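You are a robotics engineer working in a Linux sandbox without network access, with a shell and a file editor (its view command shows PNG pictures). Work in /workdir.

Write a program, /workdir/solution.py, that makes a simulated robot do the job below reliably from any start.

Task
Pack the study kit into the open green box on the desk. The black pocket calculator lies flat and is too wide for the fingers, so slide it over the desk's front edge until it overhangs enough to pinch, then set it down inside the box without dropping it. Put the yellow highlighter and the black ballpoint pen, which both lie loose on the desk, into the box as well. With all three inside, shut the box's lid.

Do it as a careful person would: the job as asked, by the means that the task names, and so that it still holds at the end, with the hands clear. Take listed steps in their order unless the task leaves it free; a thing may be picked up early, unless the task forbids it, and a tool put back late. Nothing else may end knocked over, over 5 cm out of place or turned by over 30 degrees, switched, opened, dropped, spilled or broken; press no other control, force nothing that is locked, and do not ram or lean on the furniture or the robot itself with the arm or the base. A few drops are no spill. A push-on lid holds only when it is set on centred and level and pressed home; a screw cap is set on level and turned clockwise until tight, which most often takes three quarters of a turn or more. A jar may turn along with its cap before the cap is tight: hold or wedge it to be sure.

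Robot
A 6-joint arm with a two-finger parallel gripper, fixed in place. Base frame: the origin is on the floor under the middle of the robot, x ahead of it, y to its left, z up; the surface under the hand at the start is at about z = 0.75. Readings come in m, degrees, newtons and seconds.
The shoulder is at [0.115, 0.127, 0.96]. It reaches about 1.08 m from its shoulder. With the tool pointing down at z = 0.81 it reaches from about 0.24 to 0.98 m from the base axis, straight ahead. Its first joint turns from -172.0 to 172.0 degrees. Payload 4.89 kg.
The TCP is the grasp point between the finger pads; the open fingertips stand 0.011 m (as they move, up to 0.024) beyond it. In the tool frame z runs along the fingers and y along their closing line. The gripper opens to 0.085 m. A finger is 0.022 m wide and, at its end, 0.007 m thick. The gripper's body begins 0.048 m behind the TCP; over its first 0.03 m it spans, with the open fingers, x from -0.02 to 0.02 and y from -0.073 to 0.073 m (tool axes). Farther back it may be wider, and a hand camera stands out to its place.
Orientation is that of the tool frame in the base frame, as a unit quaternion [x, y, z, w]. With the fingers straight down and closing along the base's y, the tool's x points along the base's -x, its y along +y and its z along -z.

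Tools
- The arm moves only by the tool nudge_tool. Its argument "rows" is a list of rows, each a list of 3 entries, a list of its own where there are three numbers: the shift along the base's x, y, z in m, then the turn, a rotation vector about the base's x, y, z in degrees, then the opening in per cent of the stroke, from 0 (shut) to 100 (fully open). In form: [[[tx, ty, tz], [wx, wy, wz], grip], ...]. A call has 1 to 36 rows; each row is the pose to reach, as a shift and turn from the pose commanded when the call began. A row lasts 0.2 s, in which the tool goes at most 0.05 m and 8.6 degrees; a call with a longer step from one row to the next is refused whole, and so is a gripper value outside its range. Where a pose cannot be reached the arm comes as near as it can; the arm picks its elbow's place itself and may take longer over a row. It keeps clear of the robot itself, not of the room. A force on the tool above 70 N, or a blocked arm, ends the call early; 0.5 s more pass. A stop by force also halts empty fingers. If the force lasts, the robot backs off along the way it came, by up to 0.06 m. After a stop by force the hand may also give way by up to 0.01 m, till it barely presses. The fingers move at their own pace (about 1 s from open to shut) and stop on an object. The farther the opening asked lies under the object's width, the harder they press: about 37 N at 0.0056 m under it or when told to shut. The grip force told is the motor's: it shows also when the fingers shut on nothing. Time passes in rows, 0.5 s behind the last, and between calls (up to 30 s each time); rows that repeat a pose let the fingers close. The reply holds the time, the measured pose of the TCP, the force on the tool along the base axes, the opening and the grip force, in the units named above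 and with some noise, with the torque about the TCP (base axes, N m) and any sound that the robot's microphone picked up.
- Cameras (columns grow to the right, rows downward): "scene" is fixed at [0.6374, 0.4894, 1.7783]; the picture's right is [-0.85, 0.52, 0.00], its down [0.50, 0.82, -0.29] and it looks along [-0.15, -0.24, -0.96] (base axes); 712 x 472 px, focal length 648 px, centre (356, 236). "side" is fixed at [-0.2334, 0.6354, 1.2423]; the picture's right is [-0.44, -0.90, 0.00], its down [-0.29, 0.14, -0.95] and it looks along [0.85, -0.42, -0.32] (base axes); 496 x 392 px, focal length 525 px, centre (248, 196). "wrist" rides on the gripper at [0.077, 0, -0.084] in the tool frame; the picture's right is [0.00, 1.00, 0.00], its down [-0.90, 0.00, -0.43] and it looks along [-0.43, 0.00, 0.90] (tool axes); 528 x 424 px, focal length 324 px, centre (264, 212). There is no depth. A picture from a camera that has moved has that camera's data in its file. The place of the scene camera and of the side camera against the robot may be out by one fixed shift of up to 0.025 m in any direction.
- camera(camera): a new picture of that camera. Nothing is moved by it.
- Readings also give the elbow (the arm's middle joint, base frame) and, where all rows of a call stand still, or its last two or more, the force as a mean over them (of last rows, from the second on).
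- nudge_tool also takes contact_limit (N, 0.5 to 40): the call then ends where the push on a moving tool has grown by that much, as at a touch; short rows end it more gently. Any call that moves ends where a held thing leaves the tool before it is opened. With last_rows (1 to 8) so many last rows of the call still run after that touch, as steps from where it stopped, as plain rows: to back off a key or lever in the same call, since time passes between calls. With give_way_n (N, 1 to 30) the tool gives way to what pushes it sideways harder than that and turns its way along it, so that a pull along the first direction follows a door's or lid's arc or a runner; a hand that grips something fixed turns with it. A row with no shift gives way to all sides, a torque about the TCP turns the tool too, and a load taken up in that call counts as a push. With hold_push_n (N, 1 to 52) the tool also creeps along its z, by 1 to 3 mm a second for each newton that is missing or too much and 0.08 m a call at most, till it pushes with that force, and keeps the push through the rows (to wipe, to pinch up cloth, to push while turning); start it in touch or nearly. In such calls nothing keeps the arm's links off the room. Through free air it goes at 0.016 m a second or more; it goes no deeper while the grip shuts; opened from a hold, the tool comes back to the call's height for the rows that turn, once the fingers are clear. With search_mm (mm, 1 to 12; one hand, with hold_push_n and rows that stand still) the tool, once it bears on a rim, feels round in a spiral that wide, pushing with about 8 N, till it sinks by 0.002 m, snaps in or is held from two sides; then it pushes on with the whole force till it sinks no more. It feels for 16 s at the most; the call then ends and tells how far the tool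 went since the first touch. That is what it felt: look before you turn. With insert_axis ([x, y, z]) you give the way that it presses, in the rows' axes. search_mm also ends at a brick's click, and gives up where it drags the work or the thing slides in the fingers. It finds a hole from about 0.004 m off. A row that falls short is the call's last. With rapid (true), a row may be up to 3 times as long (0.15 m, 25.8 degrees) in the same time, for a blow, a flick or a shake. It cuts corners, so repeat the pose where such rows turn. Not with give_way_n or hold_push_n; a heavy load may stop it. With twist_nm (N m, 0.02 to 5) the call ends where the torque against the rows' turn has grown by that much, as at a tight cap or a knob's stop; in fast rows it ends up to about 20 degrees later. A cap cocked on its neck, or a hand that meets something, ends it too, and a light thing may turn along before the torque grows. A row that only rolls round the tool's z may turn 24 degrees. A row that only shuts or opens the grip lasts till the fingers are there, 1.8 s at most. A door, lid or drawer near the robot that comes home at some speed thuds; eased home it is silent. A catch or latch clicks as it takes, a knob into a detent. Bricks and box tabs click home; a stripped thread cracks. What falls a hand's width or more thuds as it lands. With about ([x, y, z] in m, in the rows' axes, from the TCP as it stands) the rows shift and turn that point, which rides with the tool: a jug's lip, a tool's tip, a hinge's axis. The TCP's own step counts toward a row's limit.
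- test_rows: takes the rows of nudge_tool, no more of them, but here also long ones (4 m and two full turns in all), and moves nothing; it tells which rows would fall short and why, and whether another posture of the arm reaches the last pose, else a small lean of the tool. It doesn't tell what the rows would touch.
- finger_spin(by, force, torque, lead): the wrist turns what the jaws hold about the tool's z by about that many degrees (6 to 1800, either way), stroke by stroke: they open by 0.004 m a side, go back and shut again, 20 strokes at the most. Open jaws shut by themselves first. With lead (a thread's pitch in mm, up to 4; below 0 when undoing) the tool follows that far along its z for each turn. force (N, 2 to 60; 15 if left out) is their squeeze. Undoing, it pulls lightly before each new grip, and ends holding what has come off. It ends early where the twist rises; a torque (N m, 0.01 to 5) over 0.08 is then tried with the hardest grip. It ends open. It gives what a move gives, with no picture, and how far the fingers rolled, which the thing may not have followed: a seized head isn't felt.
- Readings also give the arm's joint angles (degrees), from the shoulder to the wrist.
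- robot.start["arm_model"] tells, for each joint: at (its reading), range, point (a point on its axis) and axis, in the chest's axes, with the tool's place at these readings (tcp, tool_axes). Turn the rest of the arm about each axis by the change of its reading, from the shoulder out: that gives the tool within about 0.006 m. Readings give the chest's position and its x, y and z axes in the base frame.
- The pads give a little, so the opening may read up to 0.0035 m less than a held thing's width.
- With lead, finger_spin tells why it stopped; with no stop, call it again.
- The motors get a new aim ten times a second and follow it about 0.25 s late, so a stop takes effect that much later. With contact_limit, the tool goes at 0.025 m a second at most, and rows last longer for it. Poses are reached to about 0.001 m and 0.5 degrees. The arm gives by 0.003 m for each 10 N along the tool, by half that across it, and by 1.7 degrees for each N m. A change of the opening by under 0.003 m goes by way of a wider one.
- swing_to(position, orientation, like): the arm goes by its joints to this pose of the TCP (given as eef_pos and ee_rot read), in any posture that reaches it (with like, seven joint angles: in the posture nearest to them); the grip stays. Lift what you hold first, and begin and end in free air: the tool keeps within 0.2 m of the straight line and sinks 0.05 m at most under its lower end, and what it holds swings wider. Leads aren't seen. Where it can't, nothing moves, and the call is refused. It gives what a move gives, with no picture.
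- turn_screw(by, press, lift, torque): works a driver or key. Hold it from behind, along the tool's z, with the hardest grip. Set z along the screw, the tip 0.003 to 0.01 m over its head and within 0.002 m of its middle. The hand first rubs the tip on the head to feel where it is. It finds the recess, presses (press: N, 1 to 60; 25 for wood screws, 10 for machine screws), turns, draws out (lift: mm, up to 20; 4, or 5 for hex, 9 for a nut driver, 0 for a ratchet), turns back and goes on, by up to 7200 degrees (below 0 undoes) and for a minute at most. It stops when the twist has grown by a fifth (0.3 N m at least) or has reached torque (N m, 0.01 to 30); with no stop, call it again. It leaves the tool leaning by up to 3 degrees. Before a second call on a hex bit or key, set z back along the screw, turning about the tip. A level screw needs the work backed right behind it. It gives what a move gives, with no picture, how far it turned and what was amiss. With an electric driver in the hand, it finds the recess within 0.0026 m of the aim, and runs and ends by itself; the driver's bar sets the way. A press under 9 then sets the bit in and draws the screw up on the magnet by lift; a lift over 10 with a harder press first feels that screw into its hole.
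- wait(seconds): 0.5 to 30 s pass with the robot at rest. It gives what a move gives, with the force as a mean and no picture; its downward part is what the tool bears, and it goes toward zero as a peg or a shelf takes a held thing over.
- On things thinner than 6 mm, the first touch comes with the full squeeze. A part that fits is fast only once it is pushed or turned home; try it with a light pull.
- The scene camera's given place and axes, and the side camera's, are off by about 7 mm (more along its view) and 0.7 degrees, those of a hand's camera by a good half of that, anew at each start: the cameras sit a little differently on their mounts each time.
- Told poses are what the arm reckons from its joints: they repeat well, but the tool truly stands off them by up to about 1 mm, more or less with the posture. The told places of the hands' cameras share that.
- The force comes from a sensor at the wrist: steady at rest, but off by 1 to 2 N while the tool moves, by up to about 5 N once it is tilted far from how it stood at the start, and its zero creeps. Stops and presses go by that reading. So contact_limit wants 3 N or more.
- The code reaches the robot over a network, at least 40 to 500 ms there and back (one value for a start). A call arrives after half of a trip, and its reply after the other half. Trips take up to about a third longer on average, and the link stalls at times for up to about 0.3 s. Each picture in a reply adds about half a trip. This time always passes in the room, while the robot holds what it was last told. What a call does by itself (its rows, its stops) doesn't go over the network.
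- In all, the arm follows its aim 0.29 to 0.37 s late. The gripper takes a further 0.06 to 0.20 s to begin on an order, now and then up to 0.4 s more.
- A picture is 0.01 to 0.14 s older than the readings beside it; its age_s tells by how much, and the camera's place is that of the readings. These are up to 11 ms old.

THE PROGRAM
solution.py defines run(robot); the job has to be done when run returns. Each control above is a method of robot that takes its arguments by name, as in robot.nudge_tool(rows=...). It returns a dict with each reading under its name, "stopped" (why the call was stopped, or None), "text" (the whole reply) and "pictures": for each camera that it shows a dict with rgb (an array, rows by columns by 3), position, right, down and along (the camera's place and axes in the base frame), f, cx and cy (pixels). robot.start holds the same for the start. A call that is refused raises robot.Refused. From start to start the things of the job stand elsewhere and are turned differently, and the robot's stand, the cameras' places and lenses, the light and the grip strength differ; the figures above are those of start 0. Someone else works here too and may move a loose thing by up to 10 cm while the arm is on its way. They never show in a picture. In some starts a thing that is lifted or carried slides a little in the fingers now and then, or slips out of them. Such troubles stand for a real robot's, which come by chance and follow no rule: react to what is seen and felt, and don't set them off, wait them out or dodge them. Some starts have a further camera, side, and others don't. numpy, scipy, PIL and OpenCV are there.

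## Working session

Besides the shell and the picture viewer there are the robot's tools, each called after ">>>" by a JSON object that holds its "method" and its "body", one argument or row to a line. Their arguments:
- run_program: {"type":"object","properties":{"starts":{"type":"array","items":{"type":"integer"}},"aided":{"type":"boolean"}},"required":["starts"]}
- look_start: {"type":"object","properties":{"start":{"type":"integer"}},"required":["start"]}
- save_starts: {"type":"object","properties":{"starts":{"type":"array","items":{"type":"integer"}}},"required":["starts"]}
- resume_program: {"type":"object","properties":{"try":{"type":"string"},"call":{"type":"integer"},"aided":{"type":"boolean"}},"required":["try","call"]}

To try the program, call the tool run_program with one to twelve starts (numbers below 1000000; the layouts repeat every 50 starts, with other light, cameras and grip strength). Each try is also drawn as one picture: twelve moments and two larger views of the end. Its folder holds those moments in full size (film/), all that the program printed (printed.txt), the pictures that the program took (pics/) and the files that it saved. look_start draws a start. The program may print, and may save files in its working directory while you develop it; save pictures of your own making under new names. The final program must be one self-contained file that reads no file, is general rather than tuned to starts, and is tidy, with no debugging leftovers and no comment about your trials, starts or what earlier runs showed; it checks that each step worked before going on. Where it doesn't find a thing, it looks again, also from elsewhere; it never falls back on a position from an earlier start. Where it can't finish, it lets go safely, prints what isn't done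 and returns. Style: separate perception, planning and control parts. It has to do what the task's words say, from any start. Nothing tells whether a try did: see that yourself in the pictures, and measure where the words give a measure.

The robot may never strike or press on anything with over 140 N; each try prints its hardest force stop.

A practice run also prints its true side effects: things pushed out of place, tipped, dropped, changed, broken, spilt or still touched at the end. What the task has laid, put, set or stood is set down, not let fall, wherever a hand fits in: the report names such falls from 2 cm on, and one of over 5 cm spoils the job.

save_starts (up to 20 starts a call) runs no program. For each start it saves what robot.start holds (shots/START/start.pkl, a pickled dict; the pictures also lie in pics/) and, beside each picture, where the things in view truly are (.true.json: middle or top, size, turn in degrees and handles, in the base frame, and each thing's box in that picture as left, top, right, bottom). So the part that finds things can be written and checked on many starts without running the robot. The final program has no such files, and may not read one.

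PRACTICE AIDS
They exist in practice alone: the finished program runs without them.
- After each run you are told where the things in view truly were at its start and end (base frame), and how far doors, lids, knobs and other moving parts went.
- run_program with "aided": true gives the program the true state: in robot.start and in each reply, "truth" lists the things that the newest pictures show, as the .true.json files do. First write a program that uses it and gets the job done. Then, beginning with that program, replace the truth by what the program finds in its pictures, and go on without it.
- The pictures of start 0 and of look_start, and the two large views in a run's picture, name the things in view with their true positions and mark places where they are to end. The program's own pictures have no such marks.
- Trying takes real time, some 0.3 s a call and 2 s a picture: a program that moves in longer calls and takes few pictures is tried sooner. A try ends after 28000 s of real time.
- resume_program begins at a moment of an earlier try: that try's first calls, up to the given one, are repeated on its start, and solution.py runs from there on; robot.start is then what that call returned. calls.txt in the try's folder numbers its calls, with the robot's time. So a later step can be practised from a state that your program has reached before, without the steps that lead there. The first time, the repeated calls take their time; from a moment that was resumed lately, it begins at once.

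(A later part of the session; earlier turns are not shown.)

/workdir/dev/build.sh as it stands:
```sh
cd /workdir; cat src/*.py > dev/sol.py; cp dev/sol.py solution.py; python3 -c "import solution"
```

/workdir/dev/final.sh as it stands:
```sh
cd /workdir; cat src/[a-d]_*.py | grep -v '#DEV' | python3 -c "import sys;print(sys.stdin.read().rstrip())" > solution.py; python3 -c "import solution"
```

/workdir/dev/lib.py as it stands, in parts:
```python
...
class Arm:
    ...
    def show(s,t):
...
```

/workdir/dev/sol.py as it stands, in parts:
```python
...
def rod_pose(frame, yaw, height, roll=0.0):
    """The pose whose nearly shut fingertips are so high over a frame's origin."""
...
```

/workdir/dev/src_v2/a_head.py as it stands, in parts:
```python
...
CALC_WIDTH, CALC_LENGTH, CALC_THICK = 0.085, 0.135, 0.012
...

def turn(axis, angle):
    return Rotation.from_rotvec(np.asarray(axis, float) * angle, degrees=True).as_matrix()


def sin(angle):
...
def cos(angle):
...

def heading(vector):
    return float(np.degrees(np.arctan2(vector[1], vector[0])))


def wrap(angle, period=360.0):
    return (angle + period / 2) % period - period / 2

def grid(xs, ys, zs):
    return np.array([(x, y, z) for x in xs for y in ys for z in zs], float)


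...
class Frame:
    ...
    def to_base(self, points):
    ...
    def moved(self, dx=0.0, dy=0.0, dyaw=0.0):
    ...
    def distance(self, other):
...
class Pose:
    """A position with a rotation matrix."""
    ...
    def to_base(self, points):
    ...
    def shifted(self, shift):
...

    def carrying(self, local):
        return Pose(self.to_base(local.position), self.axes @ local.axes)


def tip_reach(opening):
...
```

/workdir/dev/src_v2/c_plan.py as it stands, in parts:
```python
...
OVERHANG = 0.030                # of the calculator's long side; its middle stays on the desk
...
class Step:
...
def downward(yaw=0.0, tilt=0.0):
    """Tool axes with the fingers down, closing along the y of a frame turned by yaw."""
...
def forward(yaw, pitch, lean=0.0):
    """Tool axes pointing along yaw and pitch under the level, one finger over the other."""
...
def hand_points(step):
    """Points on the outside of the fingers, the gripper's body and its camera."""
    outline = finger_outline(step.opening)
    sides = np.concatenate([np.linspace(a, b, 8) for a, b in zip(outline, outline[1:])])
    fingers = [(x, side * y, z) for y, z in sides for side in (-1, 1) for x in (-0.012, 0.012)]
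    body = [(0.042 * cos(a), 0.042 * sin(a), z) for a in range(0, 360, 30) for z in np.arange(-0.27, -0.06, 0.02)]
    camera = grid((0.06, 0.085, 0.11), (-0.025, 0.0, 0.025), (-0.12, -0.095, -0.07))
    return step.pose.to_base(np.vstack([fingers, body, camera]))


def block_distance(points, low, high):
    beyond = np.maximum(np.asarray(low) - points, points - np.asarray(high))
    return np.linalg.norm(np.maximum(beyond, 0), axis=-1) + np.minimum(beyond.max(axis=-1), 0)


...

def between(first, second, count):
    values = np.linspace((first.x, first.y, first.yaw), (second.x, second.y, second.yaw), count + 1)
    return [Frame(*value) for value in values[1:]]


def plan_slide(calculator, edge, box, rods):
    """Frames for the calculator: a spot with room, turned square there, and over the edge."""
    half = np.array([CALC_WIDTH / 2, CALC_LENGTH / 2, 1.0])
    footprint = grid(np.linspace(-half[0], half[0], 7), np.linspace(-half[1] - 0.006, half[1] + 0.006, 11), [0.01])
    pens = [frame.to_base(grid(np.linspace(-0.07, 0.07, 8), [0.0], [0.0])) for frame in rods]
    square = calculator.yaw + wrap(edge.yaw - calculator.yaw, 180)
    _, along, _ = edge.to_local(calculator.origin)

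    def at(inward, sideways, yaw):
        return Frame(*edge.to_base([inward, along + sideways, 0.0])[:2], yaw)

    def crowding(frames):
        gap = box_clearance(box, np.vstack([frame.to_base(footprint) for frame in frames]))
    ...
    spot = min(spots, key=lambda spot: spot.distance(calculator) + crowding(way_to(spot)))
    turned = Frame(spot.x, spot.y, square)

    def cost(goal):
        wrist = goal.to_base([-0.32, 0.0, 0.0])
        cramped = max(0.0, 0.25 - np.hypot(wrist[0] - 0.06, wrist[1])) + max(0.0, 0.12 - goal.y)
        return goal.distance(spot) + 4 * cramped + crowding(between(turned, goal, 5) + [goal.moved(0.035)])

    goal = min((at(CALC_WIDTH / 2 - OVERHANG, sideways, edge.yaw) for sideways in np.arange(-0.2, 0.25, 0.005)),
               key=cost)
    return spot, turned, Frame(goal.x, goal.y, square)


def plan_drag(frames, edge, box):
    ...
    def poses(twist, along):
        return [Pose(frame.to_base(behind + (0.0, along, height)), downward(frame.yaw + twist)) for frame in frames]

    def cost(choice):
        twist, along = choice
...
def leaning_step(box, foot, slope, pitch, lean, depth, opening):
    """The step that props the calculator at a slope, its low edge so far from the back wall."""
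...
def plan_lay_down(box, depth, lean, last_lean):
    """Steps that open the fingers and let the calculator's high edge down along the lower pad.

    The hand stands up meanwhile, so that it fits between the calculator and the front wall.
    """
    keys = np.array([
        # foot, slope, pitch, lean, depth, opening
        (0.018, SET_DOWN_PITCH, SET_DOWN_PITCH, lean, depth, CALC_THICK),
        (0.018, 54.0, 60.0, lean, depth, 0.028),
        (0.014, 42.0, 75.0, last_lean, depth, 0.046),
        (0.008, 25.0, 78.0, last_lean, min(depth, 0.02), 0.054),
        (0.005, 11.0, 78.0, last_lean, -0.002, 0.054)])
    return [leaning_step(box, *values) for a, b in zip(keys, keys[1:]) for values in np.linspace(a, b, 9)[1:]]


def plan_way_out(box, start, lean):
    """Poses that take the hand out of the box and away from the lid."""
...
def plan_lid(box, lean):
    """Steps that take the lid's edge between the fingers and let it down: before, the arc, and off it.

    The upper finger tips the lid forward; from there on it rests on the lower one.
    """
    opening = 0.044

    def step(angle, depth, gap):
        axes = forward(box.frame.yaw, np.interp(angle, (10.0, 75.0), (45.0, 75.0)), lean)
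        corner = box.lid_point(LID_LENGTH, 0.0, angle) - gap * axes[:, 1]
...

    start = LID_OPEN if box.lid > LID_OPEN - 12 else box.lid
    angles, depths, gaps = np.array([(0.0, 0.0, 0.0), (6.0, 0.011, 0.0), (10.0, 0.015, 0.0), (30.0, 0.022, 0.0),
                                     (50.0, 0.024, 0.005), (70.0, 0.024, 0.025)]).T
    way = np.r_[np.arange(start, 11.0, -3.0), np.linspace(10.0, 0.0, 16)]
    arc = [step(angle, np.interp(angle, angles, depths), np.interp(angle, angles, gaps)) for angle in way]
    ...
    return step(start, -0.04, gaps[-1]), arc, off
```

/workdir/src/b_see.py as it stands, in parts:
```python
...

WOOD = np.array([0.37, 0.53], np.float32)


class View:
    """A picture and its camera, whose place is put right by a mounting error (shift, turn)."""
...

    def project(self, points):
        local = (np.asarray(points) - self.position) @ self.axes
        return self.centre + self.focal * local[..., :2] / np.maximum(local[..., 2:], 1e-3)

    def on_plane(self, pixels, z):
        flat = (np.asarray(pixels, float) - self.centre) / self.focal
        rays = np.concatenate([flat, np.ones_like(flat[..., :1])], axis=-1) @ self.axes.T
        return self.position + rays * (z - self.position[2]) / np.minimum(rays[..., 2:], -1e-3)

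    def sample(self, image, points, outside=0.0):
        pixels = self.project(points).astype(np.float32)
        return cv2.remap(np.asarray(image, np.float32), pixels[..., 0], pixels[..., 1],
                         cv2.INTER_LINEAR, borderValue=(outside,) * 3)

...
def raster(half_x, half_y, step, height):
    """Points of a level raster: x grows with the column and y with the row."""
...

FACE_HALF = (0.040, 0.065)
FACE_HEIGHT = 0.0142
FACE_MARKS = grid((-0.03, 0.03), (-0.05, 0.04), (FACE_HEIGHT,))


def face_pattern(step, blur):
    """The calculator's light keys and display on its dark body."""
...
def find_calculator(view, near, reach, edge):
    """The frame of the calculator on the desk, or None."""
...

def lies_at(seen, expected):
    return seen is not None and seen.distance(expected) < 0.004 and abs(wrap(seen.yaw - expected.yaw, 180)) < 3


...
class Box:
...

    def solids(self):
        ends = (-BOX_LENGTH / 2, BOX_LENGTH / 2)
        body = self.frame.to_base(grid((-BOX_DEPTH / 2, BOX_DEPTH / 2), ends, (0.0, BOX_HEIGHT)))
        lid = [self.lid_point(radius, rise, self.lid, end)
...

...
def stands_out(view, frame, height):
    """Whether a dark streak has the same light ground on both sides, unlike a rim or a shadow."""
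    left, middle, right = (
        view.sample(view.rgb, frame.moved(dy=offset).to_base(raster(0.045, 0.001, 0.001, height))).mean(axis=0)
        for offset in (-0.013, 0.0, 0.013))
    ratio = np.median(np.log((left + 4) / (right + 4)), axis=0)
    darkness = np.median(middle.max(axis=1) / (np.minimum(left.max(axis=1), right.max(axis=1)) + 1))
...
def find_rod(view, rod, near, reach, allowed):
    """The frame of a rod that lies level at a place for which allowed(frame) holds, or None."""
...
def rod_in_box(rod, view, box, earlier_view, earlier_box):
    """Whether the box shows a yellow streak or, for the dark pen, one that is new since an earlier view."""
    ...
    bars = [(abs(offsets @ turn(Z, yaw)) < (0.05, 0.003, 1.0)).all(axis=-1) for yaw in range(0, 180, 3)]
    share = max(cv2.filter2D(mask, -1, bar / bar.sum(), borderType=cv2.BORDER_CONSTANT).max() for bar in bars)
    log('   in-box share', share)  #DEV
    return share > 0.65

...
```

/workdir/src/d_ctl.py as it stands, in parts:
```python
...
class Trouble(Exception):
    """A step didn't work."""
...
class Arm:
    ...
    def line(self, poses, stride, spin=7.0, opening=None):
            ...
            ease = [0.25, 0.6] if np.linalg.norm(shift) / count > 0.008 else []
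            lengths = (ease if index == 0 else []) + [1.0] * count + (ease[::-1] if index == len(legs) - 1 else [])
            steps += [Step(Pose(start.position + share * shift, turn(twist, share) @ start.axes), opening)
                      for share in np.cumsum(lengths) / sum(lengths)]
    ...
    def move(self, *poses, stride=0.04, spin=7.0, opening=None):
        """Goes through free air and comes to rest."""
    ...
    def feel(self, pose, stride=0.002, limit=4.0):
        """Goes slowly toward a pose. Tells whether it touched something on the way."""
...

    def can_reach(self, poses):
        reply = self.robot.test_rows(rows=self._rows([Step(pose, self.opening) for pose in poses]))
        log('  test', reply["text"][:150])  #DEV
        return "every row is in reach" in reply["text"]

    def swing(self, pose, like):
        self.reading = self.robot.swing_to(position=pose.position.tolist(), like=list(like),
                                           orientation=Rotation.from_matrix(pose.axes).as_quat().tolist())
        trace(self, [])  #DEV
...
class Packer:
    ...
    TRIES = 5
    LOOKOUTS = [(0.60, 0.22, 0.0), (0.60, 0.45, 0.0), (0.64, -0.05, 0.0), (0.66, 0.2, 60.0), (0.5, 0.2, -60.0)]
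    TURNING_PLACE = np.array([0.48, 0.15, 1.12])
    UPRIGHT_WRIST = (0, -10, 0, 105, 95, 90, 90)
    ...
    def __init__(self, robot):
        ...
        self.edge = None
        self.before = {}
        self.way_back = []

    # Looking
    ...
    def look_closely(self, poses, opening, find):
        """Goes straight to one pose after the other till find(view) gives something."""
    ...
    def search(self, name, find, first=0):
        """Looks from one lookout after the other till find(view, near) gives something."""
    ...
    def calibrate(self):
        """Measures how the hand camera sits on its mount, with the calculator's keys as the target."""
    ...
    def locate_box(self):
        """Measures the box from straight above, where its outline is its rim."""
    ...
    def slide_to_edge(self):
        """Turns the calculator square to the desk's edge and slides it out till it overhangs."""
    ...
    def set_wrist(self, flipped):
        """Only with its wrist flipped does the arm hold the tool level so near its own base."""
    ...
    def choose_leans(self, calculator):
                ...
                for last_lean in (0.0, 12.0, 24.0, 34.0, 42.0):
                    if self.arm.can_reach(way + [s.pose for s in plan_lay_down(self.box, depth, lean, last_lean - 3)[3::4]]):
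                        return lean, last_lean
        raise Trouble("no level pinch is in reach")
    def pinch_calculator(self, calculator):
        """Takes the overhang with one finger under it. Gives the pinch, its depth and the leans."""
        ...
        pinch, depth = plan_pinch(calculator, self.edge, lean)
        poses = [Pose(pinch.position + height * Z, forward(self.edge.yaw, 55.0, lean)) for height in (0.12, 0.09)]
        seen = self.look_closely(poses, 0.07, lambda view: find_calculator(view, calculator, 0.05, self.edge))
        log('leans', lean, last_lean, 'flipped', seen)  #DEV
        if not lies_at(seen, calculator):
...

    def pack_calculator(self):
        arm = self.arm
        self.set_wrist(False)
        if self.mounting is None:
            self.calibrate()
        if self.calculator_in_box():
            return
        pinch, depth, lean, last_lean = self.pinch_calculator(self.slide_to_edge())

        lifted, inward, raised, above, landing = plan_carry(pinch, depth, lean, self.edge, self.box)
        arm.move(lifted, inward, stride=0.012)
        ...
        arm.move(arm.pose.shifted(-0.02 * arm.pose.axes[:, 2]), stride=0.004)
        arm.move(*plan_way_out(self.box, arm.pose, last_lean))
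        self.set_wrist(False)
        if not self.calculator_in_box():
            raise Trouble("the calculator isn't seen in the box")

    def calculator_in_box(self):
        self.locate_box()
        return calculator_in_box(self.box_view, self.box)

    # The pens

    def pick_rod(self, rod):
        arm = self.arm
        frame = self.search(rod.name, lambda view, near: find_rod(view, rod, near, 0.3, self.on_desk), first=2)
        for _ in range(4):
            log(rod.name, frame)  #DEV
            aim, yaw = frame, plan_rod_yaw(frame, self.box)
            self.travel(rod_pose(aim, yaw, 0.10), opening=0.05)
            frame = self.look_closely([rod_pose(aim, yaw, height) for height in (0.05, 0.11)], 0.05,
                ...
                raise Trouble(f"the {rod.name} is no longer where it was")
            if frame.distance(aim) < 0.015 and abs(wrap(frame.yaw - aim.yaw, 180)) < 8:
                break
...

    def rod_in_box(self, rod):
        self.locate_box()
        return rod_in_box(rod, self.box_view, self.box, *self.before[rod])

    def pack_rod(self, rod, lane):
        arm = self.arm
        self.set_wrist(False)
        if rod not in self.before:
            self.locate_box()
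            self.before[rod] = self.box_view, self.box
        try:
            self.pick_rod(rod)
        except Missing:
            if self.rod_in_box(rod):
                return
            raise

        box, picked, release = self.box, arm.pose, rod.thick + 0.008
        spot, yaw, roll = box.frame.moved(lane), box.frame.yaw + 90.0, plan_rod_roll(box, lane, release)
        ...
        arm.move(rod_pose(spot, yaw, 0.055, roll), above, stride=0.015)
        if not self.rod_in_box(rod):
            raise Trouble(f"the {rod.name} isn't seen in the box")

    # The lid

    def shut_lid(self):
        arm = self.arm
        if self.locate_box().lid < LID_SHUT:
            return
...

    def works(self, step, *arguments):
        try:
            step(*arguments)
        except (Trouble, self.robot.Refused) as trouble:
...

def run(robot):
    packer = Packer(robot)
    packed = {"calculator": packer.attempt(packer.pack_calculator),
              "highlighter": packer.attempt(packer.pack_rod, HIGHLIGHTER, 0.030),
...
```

```bash
cd /workdir && python3 - <<'EOF'
def edit(p, pairs):
    s=open(p).read()
    for a,b in pairs:
        assert s.count(a)==1,(p,a,s.count(a))
        s=s.replace(a,b)
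    open(p,'w').write(s)

edit('src/a_head.py',[
('''def heading(vector):
    return float(np.degrees(np.arctan2(vector[1], vector[0])))


''',''),
('''
    def carrying(self, local):
        return Pose(self.to_base(local.position), self.axes @ local.axes)
''',''),
('''def turn(axis, angle):
''','''def turn(axis, angle):
    """The matrix of a rotation about an axis."""
'''),
('''def grid(xs, ys, zs):
''','''def grid(xs, ys, zs):
    """All points with these coordinates."""
'''),
])
edit('src/b_see.py',[
('WOOD = np.array([0.37, 0.53], np.float32)\n','''WOOD = np.array([0.37, 0.53], np.float32)       # the desk's colour, as View.chroma gives it
FACE_HALF = (0.040, 0.065)                      # half the size of the calculator's face
FACE_HEIGHT = 0.0142                            # of its keys over the desk
FACE_MARKS = grid((-0.03, 0.03), (-0.05, 0.04), (FACE_HEIGHT,))
'''),
('''FACE_HALF = (0.040, 0.065)
FACE_HEIGHT = 0.0142
FACE_MARKS = grid((-0.03, 0.03), (-0.05, 0.04), (FACE_HEIGHT,))


''',''),
('''    def project(self, points):
''','''    def project(self, points):
        """The pixels that show these points."""
'''),
('''    def on_plane(self, pixels, z):
''','''    def on_plane(self, pixels, z):
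        """The points at a height that these pixels show."""
'''),
('''    def sample(self, image, points, outside=0.0):
''','''    def sample(self, image, points, outside=0.0):
        """An image's values at the pixels that show a raster of points."""
'''),
('''def lies_at(seen, expected):
    return seen is not None and seen.distance(expected) < 0.004 and abs(wrap(seen.yaw - expected.yaw, 180)) < 3
''','''def lies_at(seen, expected, distance=0.004, angle=3.0):
    """Whether a thing was seen where it was expected, either way round."""
    return (seen is not None and seen.distance(expected) < distance
            and abs(wrap(seen.yaw - expected.yaw, 180)) < angle)
'''),
('''    def solids(self):
''','''    def solids(self):
        """The corners of the body and of the lid."""
'''),
('''    share = max(cv2.filter2D(mask, -1, bar / bar.sum(), borderType=cv2.BORDER_CONSTANT).max() for bar in bars)
''','''    share = max(cv2.filter2D(mask, -1, bar / bar.sum(), borderType=cv2.BORDER_CONSTANT).max()
                for bar in bars)
'''),
('''    left, middle, right = (
        view.sample(view.rgb, frame.moved(dy=offset).to_base(raster(0.045, 0.001, 0.001, height))).mean(axis=0)
        for offset in (-0.013, 0.0, 0.013))
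''','''    strip = raster(0.045, 0.001, 0.001, height)
    left, middle, right = (view.sample(view.rgb, frame.moved(dy=offset).to_base(strip)).mean(axis=0)
                           for offset in (-0.013, 0.0, 0.013))
'''),
])
edit('src/c_plan.py',[
('''    body = [(0.042 * cos(a), 0.042 * sin(a), z) for a in range(0, 360, 30) for z in np.arange(-0.27, -0.06, 0.02)]
''','''    body = [(0.042 * cos(angle), 0.042 * sin(angle), z)
            for angle in range(0, 360, 30) for z in np.arange(-0.27, -0.06, 0.02)]
'''),
('''def block_distance(points, low, high):
''','''def block_distance(points, low, high):
    """How far points lie outside a block; below zero inside it."""
'''),
('''def between(first, second, count):
''','''def between(first, second, count):
    """Evenly spaced frames that lead from the first to the second."""
'''),
('''    footprint = grid(np.linspace(-half[0], half[0], 7), np.linspace(-half[1] - 0.006, half[1] + 0.006, 11), [0.01])
''','''    footprint = grid(half[0] * np.linspace(-1, 1, 7), (half[1] + 0.006) * np.linspace(-1, 1, 11), [0.01])
'''),
('''    goal = min((at(CALC_WIDTH / 2 - OVERHANG, sideways, edge.yaw) for sideways in np.arange(-0.2, 0.25, 0.005)),
               key=cost)
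''','''    goals = [at(CALC_WIDTH / 2 - OVERHANG, sideways, edge.yaw) for sideways in np.arange(-0.2, 0.25, 0.005)]
    goal = min(goals, key=cost)
'''),
('''        return [Pose(frame.to_base(behind + (0.0, along, height)), downward(frame.yaw + twist)) for frame in frames]
''','''        return [Pose(frame.to_base(behind + (0.0, along, height)), downward(frame.yaw + twist))
                for frame in frames]
'''),
('''    return [leaning_step(box, *values) for a, b in zip(keys, keys[1:]) for values in np.linspace(a, b, 9)[1:]]
''','''    return [leaning_step(box, *values)
            for first, second in zip(keys, keys[1:]) for values in np.linspace(first, second, 9)[1:]]
'''),
('''    angles, depths, gaps = np.array([(0.0, 0.0, 0.0), (6.0, 0.011, 0.0), (10.0, 0.015, 0.0), (30.0, 0.022, 0.0),
                                     (50.0, 0.024, 0.005), (70.0, 0.024, 0.025)]).T
''','''    angles = (0.0, 6.0, 10.0, 30.0, 50.0, 70.0)
    depths = (0.0, 0.011, 0.015, 0.022, 0.024, 0.024)
    gaps = (0.0, 0.0, 0.0, 0.0, 0.005, 0.025)
'''),
])
edit('src/d_ctl.py',[
('''            lengths = (ease if index == 0 else []) + [1.0] * count + (ease[::-1] if index == len(legs) - 1 else [])
''','''            ease_in = ease if index == 0 else []
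            ease_out = ease[::-1] if index == len(legs) - 1 else []
            lengths = ease_in + [1.0] * count + ease_out
'''),
('''    def can_reach(self, poses):
''','''    def can_reach(self, poses):
        """Whether the arm could go through these poses in its present posture."""
'''),
('''    def swing(self, pose, like):
''','''    def swing(self, pose, like):
        """Goes to a pose in the posture nearest to these joint angles."""
'''),
('''    LOOKOUTS = [(0.60, 0.22, 0.0), (0.60, 0.45, 0.0), (0.64, -0.05, 0.0), (0.66, 0.2, 60.0), (0.5, 0.2, -60.0)]
''','''    # Views that cover the desk within reach: the point looked at and the hand's yaw.
    LOOKOUTS = [(0.60, 0.22, 0.0), (0.60, 0.45, 0.0), (0.64, -0.05, 0.0),
                (0.66, 0.20, 60.0), (0.50, 0.20, -60.0)]
'''),
('''        self.before = {}
        self.way_back = []
''','''        self.box_before = {}        # for each rod, the box as it was seen without it
        self.way_back = []          # poses that take a held thing back to where it lay
'''),
('*self.before[rod])','*self.box_before[rod])'),
('if rod not in self.before:','if rod not in self.box_before:'),
('self.before[rod] = ','self.box_before[rod] = '),
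('''                    if self.arm.can_reach(way + [s.pose for s in plan_lay_down(self.box, depth, lean, last_lean - 3)[3::4]]):
''','''                    steps = plan_lay_down(self.box, depth, lean, last_lean - 3)
                    if self.arm.can_reach(way + [step.pose for step in steps[3::4]]):
'''),
('''        poses = [Pose(pinch.position + height * Z, forward(self.edge.yaw, 55.0, lean)) for height in (0.12, 0.09)]
        seen = self.look_closely(poses, 0.07, lambda view: find_calculator(view, calculator, 0.05, self.edge))
''','''        slanted = Pose(pinch.position, forward(self.edge.yaw, 55.0, lean))
        seen = self.look_closely([slanted.shifted(height * Z) for height in (0.12, 0.09)], 0.07,
                                 lambda view: find_calculator(view, calculator, 0.05, self.edge))
'''),
('''    def pack_calculator(self):
        arm = self.arm
        self.set_wrist(False)
        if self.mounting is None:
            self.calibrate()
        if self.calculator_in_box():
            return
        pinch, depth, lean, last_lean = self.pinch_calculator(self.slide_to_edge())

        lifted,''','''    def lay_calculator_in(self, pinch, depth, lean, last_lean):
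        """Stands the pinched calculator on its far edge in the box and lets it down flat."""
        arm = self.arm
        lifted,'''),
('''        arm.move(*plan_way_out(self.box, arm.pose, last_lean))
        self.set_wrist(False)
        if not self.calculator_in_box():
            raise Trouble("the calculator isn't seen in the box")

    def calculator_in_box(self):
        self.locate_box()
        return calculator_in_box(self.box_view, self.box)
''','''        arm.move(*plan_way_out(self.box, arm.pose, last_lean))

    def sees_calculator_packed(self):
        self.locate_box()
        return calculator_in_box(self.box_view, self.box)

    def pack_calculator(self):
        self.set_wrist(False)
        if self.mounting is None:
            self.calibrate()
        if self.sees_calculator_packed():
            return
        calculator = self.slide_to_edge()
        self.lay_calculator_in(*self.pinch_calculator(calculator))
        self.set_wrist(False)
        if not self.sees_calculator_packed():
            raise Trouble("the calculator isn't seen in the box")
'''),
('''    def pick_rod(self, rod):
        arm = self.arm
        frame = self.search(rod.name, lambda view, near: find_rod(view, rod, near, 0.3, self.on_desk), first=2)
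''','''    def pick_rod(self, rod):
        """Grips a rod by its middle, with the fingertips just off the desk."""
        arm = self.arm
        frame = self.search(rod.name, lambda view, near: find_rod(view, rod, near, 0.3, self.on_desk),
                            first=2)
'''),
('if frame.distance(aim) < 0.015 and abs(wrap(frame.yaw - aim.yaw, 180)) < 8:','if lies_at(frame, aim, 0.015, 8.0):'),
('''    def rod_in_box(self, rod):
        self.locate_box()
        return rod_in_box(rod, self.box_view, self.box, *self.box_before[rod])

    def pack_rod(self, rod, lane):
        arm = self.arm
        self.set_wrist(False)
        if rod not in self.box_before:
            self.locate_box()
            self.box_before[rod] = self.box_view, self.box
        try:
            self.pick_rod(rod)
        except Missing:
            if self.rod_in_box(rod):
                return
            raise

        box, picked''','''    def lay_rod_in(self, rod, lane):
        """Sets the gripped rod down along the box, so far from the middle toward the hinge."""
        arm = self.arm
        box, picked'''),
('''        if not self.rod_in_box(rod):
            raise Trouble(f"the {rod.name} isn't seen in the box")
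''','''
    def sees_rod_packed(self, rod):
        self.locate_box()
        return rod_in_box(rod, self.box_view, self.box, *self.box_before[rod])

    def pack_rod(self, rod, lane):
        self.set_wrist(False)
        if rod not in self.box_before:
            self.locate_box()
            self.box_before[rod] = self.box_view, self.box
        try:
            self.pick_rod(rod)
        except Missing:
            if self.sees_rod_packed(rod):
                return
            raise
        self.lay_rod_in(rod, lane)
        if not self.sees_rod_packed(rod):
            raise Trouble(f"the {rod.name} isn't seen in the box")
'''),
('''    def shut_lid(self):
''','''    def shut_lid(self):
        """Tips the lid forward, lets it down and touches it home."""
'''),
('''    def works(self, step, *arguments):
''','''    def works(self, step, *arguments):
        """Runs a step once. Tells whether it worked."""
'''),
('''def run(robot):
''','''def run(robot):
    """Does the job and prints how far it got."""
'''),
])
EOF
sh dev/final.sh; awk 'length>110{print FILENAME": "NR}' solution.py; sed -n '/^class Packer/,$p' solution.py
```

```text
class Packer:
    """The job, step by step."""

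    TRIES = 5
    # Views that cover the desk within reach: the point looked at and the hand's yaw.
    LOOKOUTS = [(0.60, 0.22, 0.0), (0.60, 0.45, 0.0), (0.64, -0.05, 0.0),
                (0.66, 0.20, 60.0), (0.50, 0.20, -60.0)]
    TURNING_PLACE = np.array([0.48, 0.15, 1.12])
    UPRIGHT_WRIST = (0, -10, 0, 105, 95, 90, 90)
    FLIPPED_WRIST = (0, -15, 0, 120, 0, -90, -90)

    def __init__(self, robot):
        self.robot = robot
        self.arm = Arm(robot)
        self.mounting = None
        self.box = None
        self.box_view = None
        self.edge = None
        self.box_before = {}        # for each rod, the box as it was seen without it
        self.way_back = []          # poses that take a held thing back to where it lay

    # Looking

    def look(self):
        picture = self.robot.camera(camera="wrist")["pictures"]["wrist"]
        return View(picture, np.zeros(6) if self.mounting is None else self.mounting,
                    finger_solids(self.arm.measured, self.arm.width))

    def travel(self, pose, opening=STROKE):
        """Takes the empty hand to a pose: straight if the box leaves room, else over it."""
        steps = self.arm.line([pose], 0.02, opening=opening)
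        if self.box and min(box_clearance(self.box, hand_points(step)) for step in steps) > 0.025:
            self.arm.move(pose, opening=opening)
            return
        start, end = (p.shifted(max(0.0, TRAVEL_Z - p.position[2]) * Z) for p in (self.arm.pose, pose))
        if start.position[2] > self.arm.pose.position[2] + 0.01:
            self.arm.move(start)
        self.arm.move(end, pose, opening=opening)

    def look_at(self, frame, distance, yaw=0.0, tilt=0.0):
        self.travel(viewpoint(frame.origin, distance, yaw, tilt))
        return self.look()

    def look_closely(self, poses, opening, find):
        """Goes straight to one pose after the other till find(view) gives something."""
        for pose in poses:
            self.arm.move(pose, opening=opening)
            found = find(self.look())
            if found is not None:
                return found
        return None

    def search(self, name, find, first=0):
        """Looks from one lookout after the other till find(view, near) gives something."""
        for x, y, yaw in self.LOOKOUTS[first:] + self.LOOKOUTS[:first]:
            near = Frame(x, y, 0.0)
            found = find(self.look_at(near, 0.5, yaw), near)
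            if found is not None:
                return found
        raise Missing(f"the {name} wasn't found")

    def calibrate(self):
        """Measures how the hand camera sits on its mount, with the calculator's keys as the target."""
        def sight(view, near):
            marks = find_face(view, near, 0.3)
            return None if marks is None else (view.picture, marks)

        self.box = self.search("box", lambda view, near: find_box(view), first=1)
        sightings = [self.search("calculator", sight)]
        spot, _ = frame_of_marks(View(sightings[0][0]), sightings[0][1])
        for distance, yaw in ((0.39, -75.0), (0.39, 75.0), (0.24, 20.0), (0.3, 50.0), (0.3, -50.0)):
            sighting = sight(self.look_at(spot, distance, yaw), spot)
            if sighting is not None:
                sightings.append(sighting)
            if len(sightings) == 4:
                break
        else:
            raise Trouble("the calculator was lost from view")
        mounting, misfit = solve_mounting(sightings)
        if misfit > 0.8:
            raise Trouble("the views of the calculator don't agree")
        self.mounting = mounting

    def locate_box(self):
        """Measures the box from straight above, where its outline is its rim."""
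        for aside in (0.0, 0.0, -0.04, 0.03):
            aim = self.box or self.search("box", lambda view, near: find_box(view), first=1)
            self.box_view = self.look_at(aim.frame.moved(-0.02, aside), 0.41, aim.frame.yaw, 8.0)
            self.box = find_box(self.box_view, aim)
            if self.box and self.box.frame.distance(aim.frame) < 0.02:
                return self.box
        raise Trouble("the box couldn't be measured")

    def locate_calculator(self, near):
        """Measures the calculator and the desk's edge from above."""
        for yaw, tilt in ((0.0, 20.0), (45.0, 0.0), (-45.0, 0.0)):
            view = self.look_at(near, 0.3, yaw, tilt)
            self.edge = find_desk_edge(view, Frame(near.x, near.y, 0.0), 0.3) or self.edge
            calculator = find_calculator(view, near, 0.16, self.edge)
            if calculator and self.edge:
                return calculator
        raise Trouble("the calculator and the desk's edge weren't both seen")

    def on_desk(self, frame):
        """Whether a place lies on the desk and outside the box."""
        inside = (abs(self.box.frame.to_local(frame.origin)[:2]) < (BOX_DEPTH / 2, BOX_LENGTH / 2)).all()
        return not inside and (self.edge is None or 0.0 < self.edge.to_local(frame.origin)[0] < 0.4)

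    # The calculator

    def drag(self, calculator, *frames):
        """Presses both fingertips on the calculator and slides it through frames.

        Does nothing if, at the touch, it isn't where it was. Gives where it should now lie.
        """
        arm = self.arm
        touch, *way = plan_drag([calculator, *frames], self.edge, self.box)
        self.travel(touch.shifted(0.10 * Z))
        arm.move(touch.shifted(0.022 * Z))
        touched = arm.feel(touch.shifted(-0.006 * Z), stride=0.003)
        early = arm.pose.position[2] - touch.position[2]
        seen = find_calculator(self.look(), calculator, 0.05, self.edge)
        if not (touched and early < 0.005 and lies_at(seen, calculator)):
            arm.move(touch.shifted(0.12 * Z))
            return calculator
        arm.press([pose.shifted(early * Z) for pose in way], 9.0)
        arm.move(arm.pose.shifted(0.02 * Z), stride=0.006)
        arm.move(arm.pose.shifted(0.09 * Z))
        return frames[-1]

    def slide_to_edge(self):
        """Turns the calculator square to the desk's edge and slides it out till it overhangs."""
        def survey(view, near):
            self.edge = find_desk_edge(view, near, 0.35) or self.edge
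            calculator = find_calculator(view, near, 0.35, self.edge)
            if calculator is None or not self.on_desk(calculator):
                return None
            rods = [find_rod(view, rod, calculator, 0.25, self.on_desk) for rod in (HIGHLIGHTER, PEN)]
            return calculator, [frame for frame in rods if frame]

        calculator, rods = self.search("calculator", survey)
        for _ in range(8):
            calculator = self.locate_calculator(calculator)
            inward = self.edge.to_local(calculator.origin)[0]
            askew = abs(wrap(calculator.yaw - self.edge.yaw, 180))
            if askew < 4 and -0.003 < CALC_WIDTH / 2 - inward - OVERHANG < 0.006:
                return calculator
            spot, turned, goal = plan_slide(calculator, self.edge, self.box, rods)
            way = [spot, turned] if askew > 10 else [turned, goal] if inward > 0.05 else [goal]
            calculator = self.drag(calculator, *way)
        raise Trouble("the calculator didn't come to overhang the edge")

    def set_wrist(self, flipped):
        """Only with its wrist flipped does the arm hold the tool level so near its own base."""
        if self.arm.flipped != flipped:
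            upright, level = (Pose(self.TURNING_PLACE, forward(0.0, pitch)) for pitch in (90.0, 20.0))
            self.travel(upright if flipped else level)
            self.arm.swing(*((level, self.FLIPPED_WRIST) if flipped else (upright, self.UPRIGHT_WRIST)))

    def choose_leans(self, calculator):
        """The least sideways leans of the tool with which the pinch and the laying down are in reach."""
        for lean in (0.0, -10.0, 10.0, -18.0, 20.0, -26.0, -34.0):
            pinch, depth = plan_pinch(calculator, self.edge, lean)
            before = pinch.shifted(-(depth + 0.018) * pinch.axes[:, 2])
            way = [before.shifted(0.12 * Z), before.shifted(0.06 * Z), before, pinch,
                   *plan_carry(pinch, depth, lean, self.edge, self.box)]
            if self.arm.can_reach(way):
                for last_lean in (0.0, 12.0, 24.0, 34.0, 42.0):
                    steps = plan_lay_down(self.box, depth, lean, last_lean - 3)
                    if self.arm.can_reach(way + [step.pose for step in steps[3::4]]):
                        return lean, last_lean
        raise Trouble("no level pinch is in reach")

    def pinch_calculator(self, calculator):
        """Takes the overhang with one finger under it. Gives the pinch, its depth and the leans."""
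        arm = self.arm
        self.set_wrist(True)
        lean, last_lean = self.choose_leans(calculator)
        pinch, depth = plan_pinch(calculator, self.edge, lean)
        slanted = Pose(pinch.position, forward(self.edge.yaw, 55.0, lean))
        seen = self.look_closely([slanted.shifted(height * Z) for height in (0.12, 0.09)], 0.07,
                                 lambda view: find_calculator(view, calculator, 0.05, self.edge))
        if not lies_at(seen, calculator):
            raise Trouble("the calculator is no longer at the edge")
        before = pinch.shifted(-(depth + 0.012) * pinch.axes[:, 2])
        arm.move(before.shifted(0.07 * Z), before, opening=0.04)
        if arm.feel(pinch, stride=0.004):
            raise Trouble("a finger met something short of the pinch")
        arm.grip(0.02)
        self.way_back = [pinch]
        if not CALC_THICK - 0.005 < arm.grip(0.0) < CALC_THICK + 0.004:
            raise Trouble("the pinch missed the calculator")
        return pinch, depth, lean, last_lean

    def lay_calculator_in(self, pinch, depth, lean, last_lean):
        """Stands the pinched calculator on its far edge in the box and lets it down flat."""
        arm = self.arm
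        lifted, inward, raised, above, landing = plan_carry(pinch, depth, lean, self.edge, self.box)
        arm.move(lifted, inward, stride=0.012)
        self.way_back = [raised, inward, lifted, pinch]
        arm.move(raised, above, stride=0.03, spin=6.0)
        self.way_back.insert(0, above)
        arm.feel(landing.shifted(-0.008 * Z), stride=0.004, limit=3.0)
        early = arm.pose.position[2] - landing.position[2]
        if not arm.holding:
            raise Trouble("the calculator slipped out")
        if early > 0.03:
            raise Trouble("the calculator met something over the box's floor")
        arm.perform(plan_lay_down(self.box, depth - early / sin(SET_DOWN_PITCH), lean, last_lean))
        arm.move(arm.pose.shifted(-0.02 * arm.pose.axes[:, 2]), stride=0.004)
        arm.move(*plan_way_out(self.box, arm.pose, last_lean))

    def sees_calculator_packed(self):
        self.locate_box()
        return calculator_in_box(self.box_view, self.box)

    def pack_calculator(self):
        self.set_wrist(False)
        if self.mounting is None:
            self.calibrate()
        if self.sees_calculator_packed():
            return
        calculator = self.slide_to_edge()
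        self.lay_calculator_in(*self.pinch_calculator(calculator))
        self.set_wrist(False)
        if not self.sees_calculator_packed():
            raise Trouble("the calculator isn't seen in the box")

    # The pens

    def pick_rod(self, rod):
        """Grips a rod by its middle, with the fingertips just off the desk."""
        arm = self.arm
        frame = self.search(rod.name, lambda view, near: find_rod(view, rod, near, 0.3, self.on_desk),
                            first=2)
        for _ in range(4):
            aim, yaw = frame, plan_rod_yaw(frame, self.box)
            self.travel(rod_pose(aim, yaw, 0.10), opening=0.05)
            frame = self.look_closely([rod_pose(aim, yaw, height) for height in (0.05, 0.11)], 0.05,
                                      lambda view: find_rod(view, rod, aim, 0.05, self.on_desk))
            if frame is None:
                raise Trouble(f"the {rod.name} is no longer where it was")
            if lies_at(frame, aim, 0.015, 8.0):
                break
        yaw += wrap(frame.yaw - yaw, 180)
        arm.move(rod_pose(frame, yaw, 0.018), opening=rod.thick + 0.018)
        if not arm.feel(rod_pose(frame, yaw, 0.003), stride=0.003, limit=3.0):
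            arm.feel(rod_pose(frame, yaw, -0.004), stride=0.001, limit=3.0)
        arm.perform([Step(arm.pose.shifted(0.0007 * Z), arm.opening)])
        self.way_back = [arm.pose]
        if not rod.thick - 0.003 < arm.grip(0.0) < rod.thick + 0.006:
            raise Trouble(f"the fingers missed the {rod.name}")
        if not held_by_middle(self.look(), rod, Frame(frame.x, frame.y, yaw)):
            raise Trouble(f"the fingers missed the middle of the {rod.name}")

    def lay_rod_in(self, rod, lane):
        """Sets the gripped rod down along the box, so far from the middle toward the hinge."""
        arm = self.arm
        box, picked, release = self.box, arm.pose, rod.thick + 0.008
        spot, yaw, roll = box.frame.moved(lane), box.frame.yaw + 90.0, plan_rod_roll(box, lane, release)
        above = rod_pose(box.frame.moved(-0.01), yaw, BOX_HEIGHT + 0.025, roll)
        way = plan_rod_carry(box, picked, above)
        self.way_back = [way[0], picked.shifted(0.02 * Z), picked]
        arm.move(*way, stride=0.03)
        self.way_back = way[:0:-1] + self.way_back
        if not arm.feel(rod_pose(spot, yaw, 0.05, roll), stride=0.005):
            arm.feel(rod_pose(spot, yaw, 0.002, roll), stride=0.003, limit=3.0)
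        height = arm.pose.position[2] - rod_pose(spot, yaw, 0.0, roll).position[2]
        if not arm.holding:
            raise Trouble(f"the {rod.name} slipped out")
        if height > 0.055:
            raise Trouble(f"the {rod.name} met something over the box's floor")
        arm.grip(release)
        arm.move(rod_pose(spot, yaw, 0.055, roll), above, stride=0.015)

    def sees_rod_packed(self, rod):
        self.locate_box()
        return rod_in_box(rod, self.box_view, self.box, *self.box_before[rod])

    def pack_rod(self, rod, lane):
        self.set_wrist(False)
        if rod not in self.box_before:
            self.locate_box()
            self.box_before[rod] = self.box_view, self.box
        try:
            self.pick_rod(rod)
        except Missing:
            if self.sees_rod_packed(rod):
                return
            raise
        self.lay_rod_in(rod, lane)
        if not self.sees_rod_packed(rod):
            raise Trouble(f"the {rod.name} isn't seen in the box")

    # The lid

    def shut_lid(self):
        """Tips the lid forward, lets it down and touches it home."""
        arm = self.arm
        if self.locate_box().lid < LID_SHUT:
            return
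        for lean in (0.0, 12.0, 24.0, -12.0, 36.0):
            before, arc, off = plan_lid(self.box, lean)
            home = off.shifted(-0.035 * Z)
            if arm.can_reach([step.pose for step in [before] + arc[::3]] + [home]):
                break
        else:
            raise Trouble("the lid is out of reach")
        self.travel(before.pose, before.opening)
        if arm.feel(arc[0].pose, stride=0.005, limit=3.0):
            raise Trouble("a finger met the lid's edge")
        arm.perform(arc)
        arm.move(off, stride=0.002)
        arm.feel(home)
        arm.move(arm.pose.shifted(0.005 * Z - 0.05 * arm.pose.axes[:, 2]), stride=0.01)
        if self.locate_box().lid > LID_SHUT:
            raise Trouble("the lid isn't shut")

    # Recovery

    def get_clear(self):
        """Puts back what the hand still holds, backs it out and raises it."""
        arm = self.arm
        if arm.holding:
            *way, place = self.way_back
            if way:
                arm.move(*way, stride=0.02)
                arm.feel(place)
            arm.grip(arm.width + 0.02)
        if arm.pose.position[2] < TRAVEL_Z - 0.01:
            arm.follow(arm.line([arm.pose.shifted(-0.045 * arm.pose.axes[:, 2])], 0.008))
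            rise = arm.pose.shifted((TRAVEL_Z - arm.pose.position[2]) * Z)
            arm.follow(arm.line([rise], 0.025))

    def let_go(self):
        """Sets what the hand holds down where it is, and gets clear."""
        arm = self.arm
        if arm.holding:
            arm.feel(arm.pose.shifted((DESK_Z - arm.pose.position[2]) * Z), stride=0.005)
            arm.grip(arm.width + 0.02)
        self.get_clear()

    def works(self, step, *arguments):
        """Runs a step once. Tells whether it worked."""
        try:
            step(*arguments)
        except (Trouble, self.robot.Refused) as trouble:
            print(f"Trouble: {trouble}.")
            return False
        return True

    def attempt(self, step, *arguments):
        """Tries a step several times. Tells whether it worked."""
        for _ in range(self.TRIES):
            if self.works(step, *arguments):
                return True
            if not self.works(self.get_clear):
                self.works(self.let_go)
        return False


def run(robot):
    """Does the job and prints how far it got."""
    packer = Packer(robot)
    packed = {"calculator": packer.attempt(packer.pack_calculator),
              "highlighter": packer.attempt(packer.pack_rod, HIGHLIGHTER, 0.030),
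              "pen": packer.attempt(packer.pack_rod, PEN, 0.002)}
    missing = [name for name, done in packed.items() if not done]
    if missing:
        print(f"Not done: the box lacks the {' and the '.join(missing)}, so its lid is left open.")
    elif not packer.attempt(packer.shut_lid):
        print("Not done: all three things are in the box, but its lid isn't shut.")
    else:
        print("The calculator, the highlighter and the pen are in the box, and its lid is shut.")
```

```bash
cd /workdir && python3 - <<'EOF'
def edit(p, pairs):
    s=open(p).read()
    for a,b in pairs:
        assert s.count(a)==1,(p,a,s.count(a))
        s=s.replace(a,b)
    open(p,'w').write(s)
edit('src/d_ctl.py',[
('''        arm.move(rod_pose(frame, yaw, 0.018), opening=rod.thick + 0.018)
        if not arm.feel(rod_pose(frame, yaw, 0.003), stride=0.003, limit=3.0):
            arm.feel(rod_pose(frame, yaw, -0.004), stride=0.001, limit=3.0)
''','''        for play in (0.018, 0.006):     # narrower if a finger lands on something beside the rod
            arm.move(rod_pose(frame, yaw, 0.018), opening=rod.thick + play)
            if not arm.feel(rod_pose(frame, yaw, 0.003), stride=0.003, limit=3.0):
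                arm.feel(rod_pose(frame, yaw, -0.004), stride=0.001, limit=3.0)
                break
'''),
('''        calculator = self.slide_to_edge()
        self.lay''','''        calculator = self.slide_to_edge()
        self.locate_box()
        self.lay'''),
])
EOF
sh dev/build.sh
```

```text
(no output)
```

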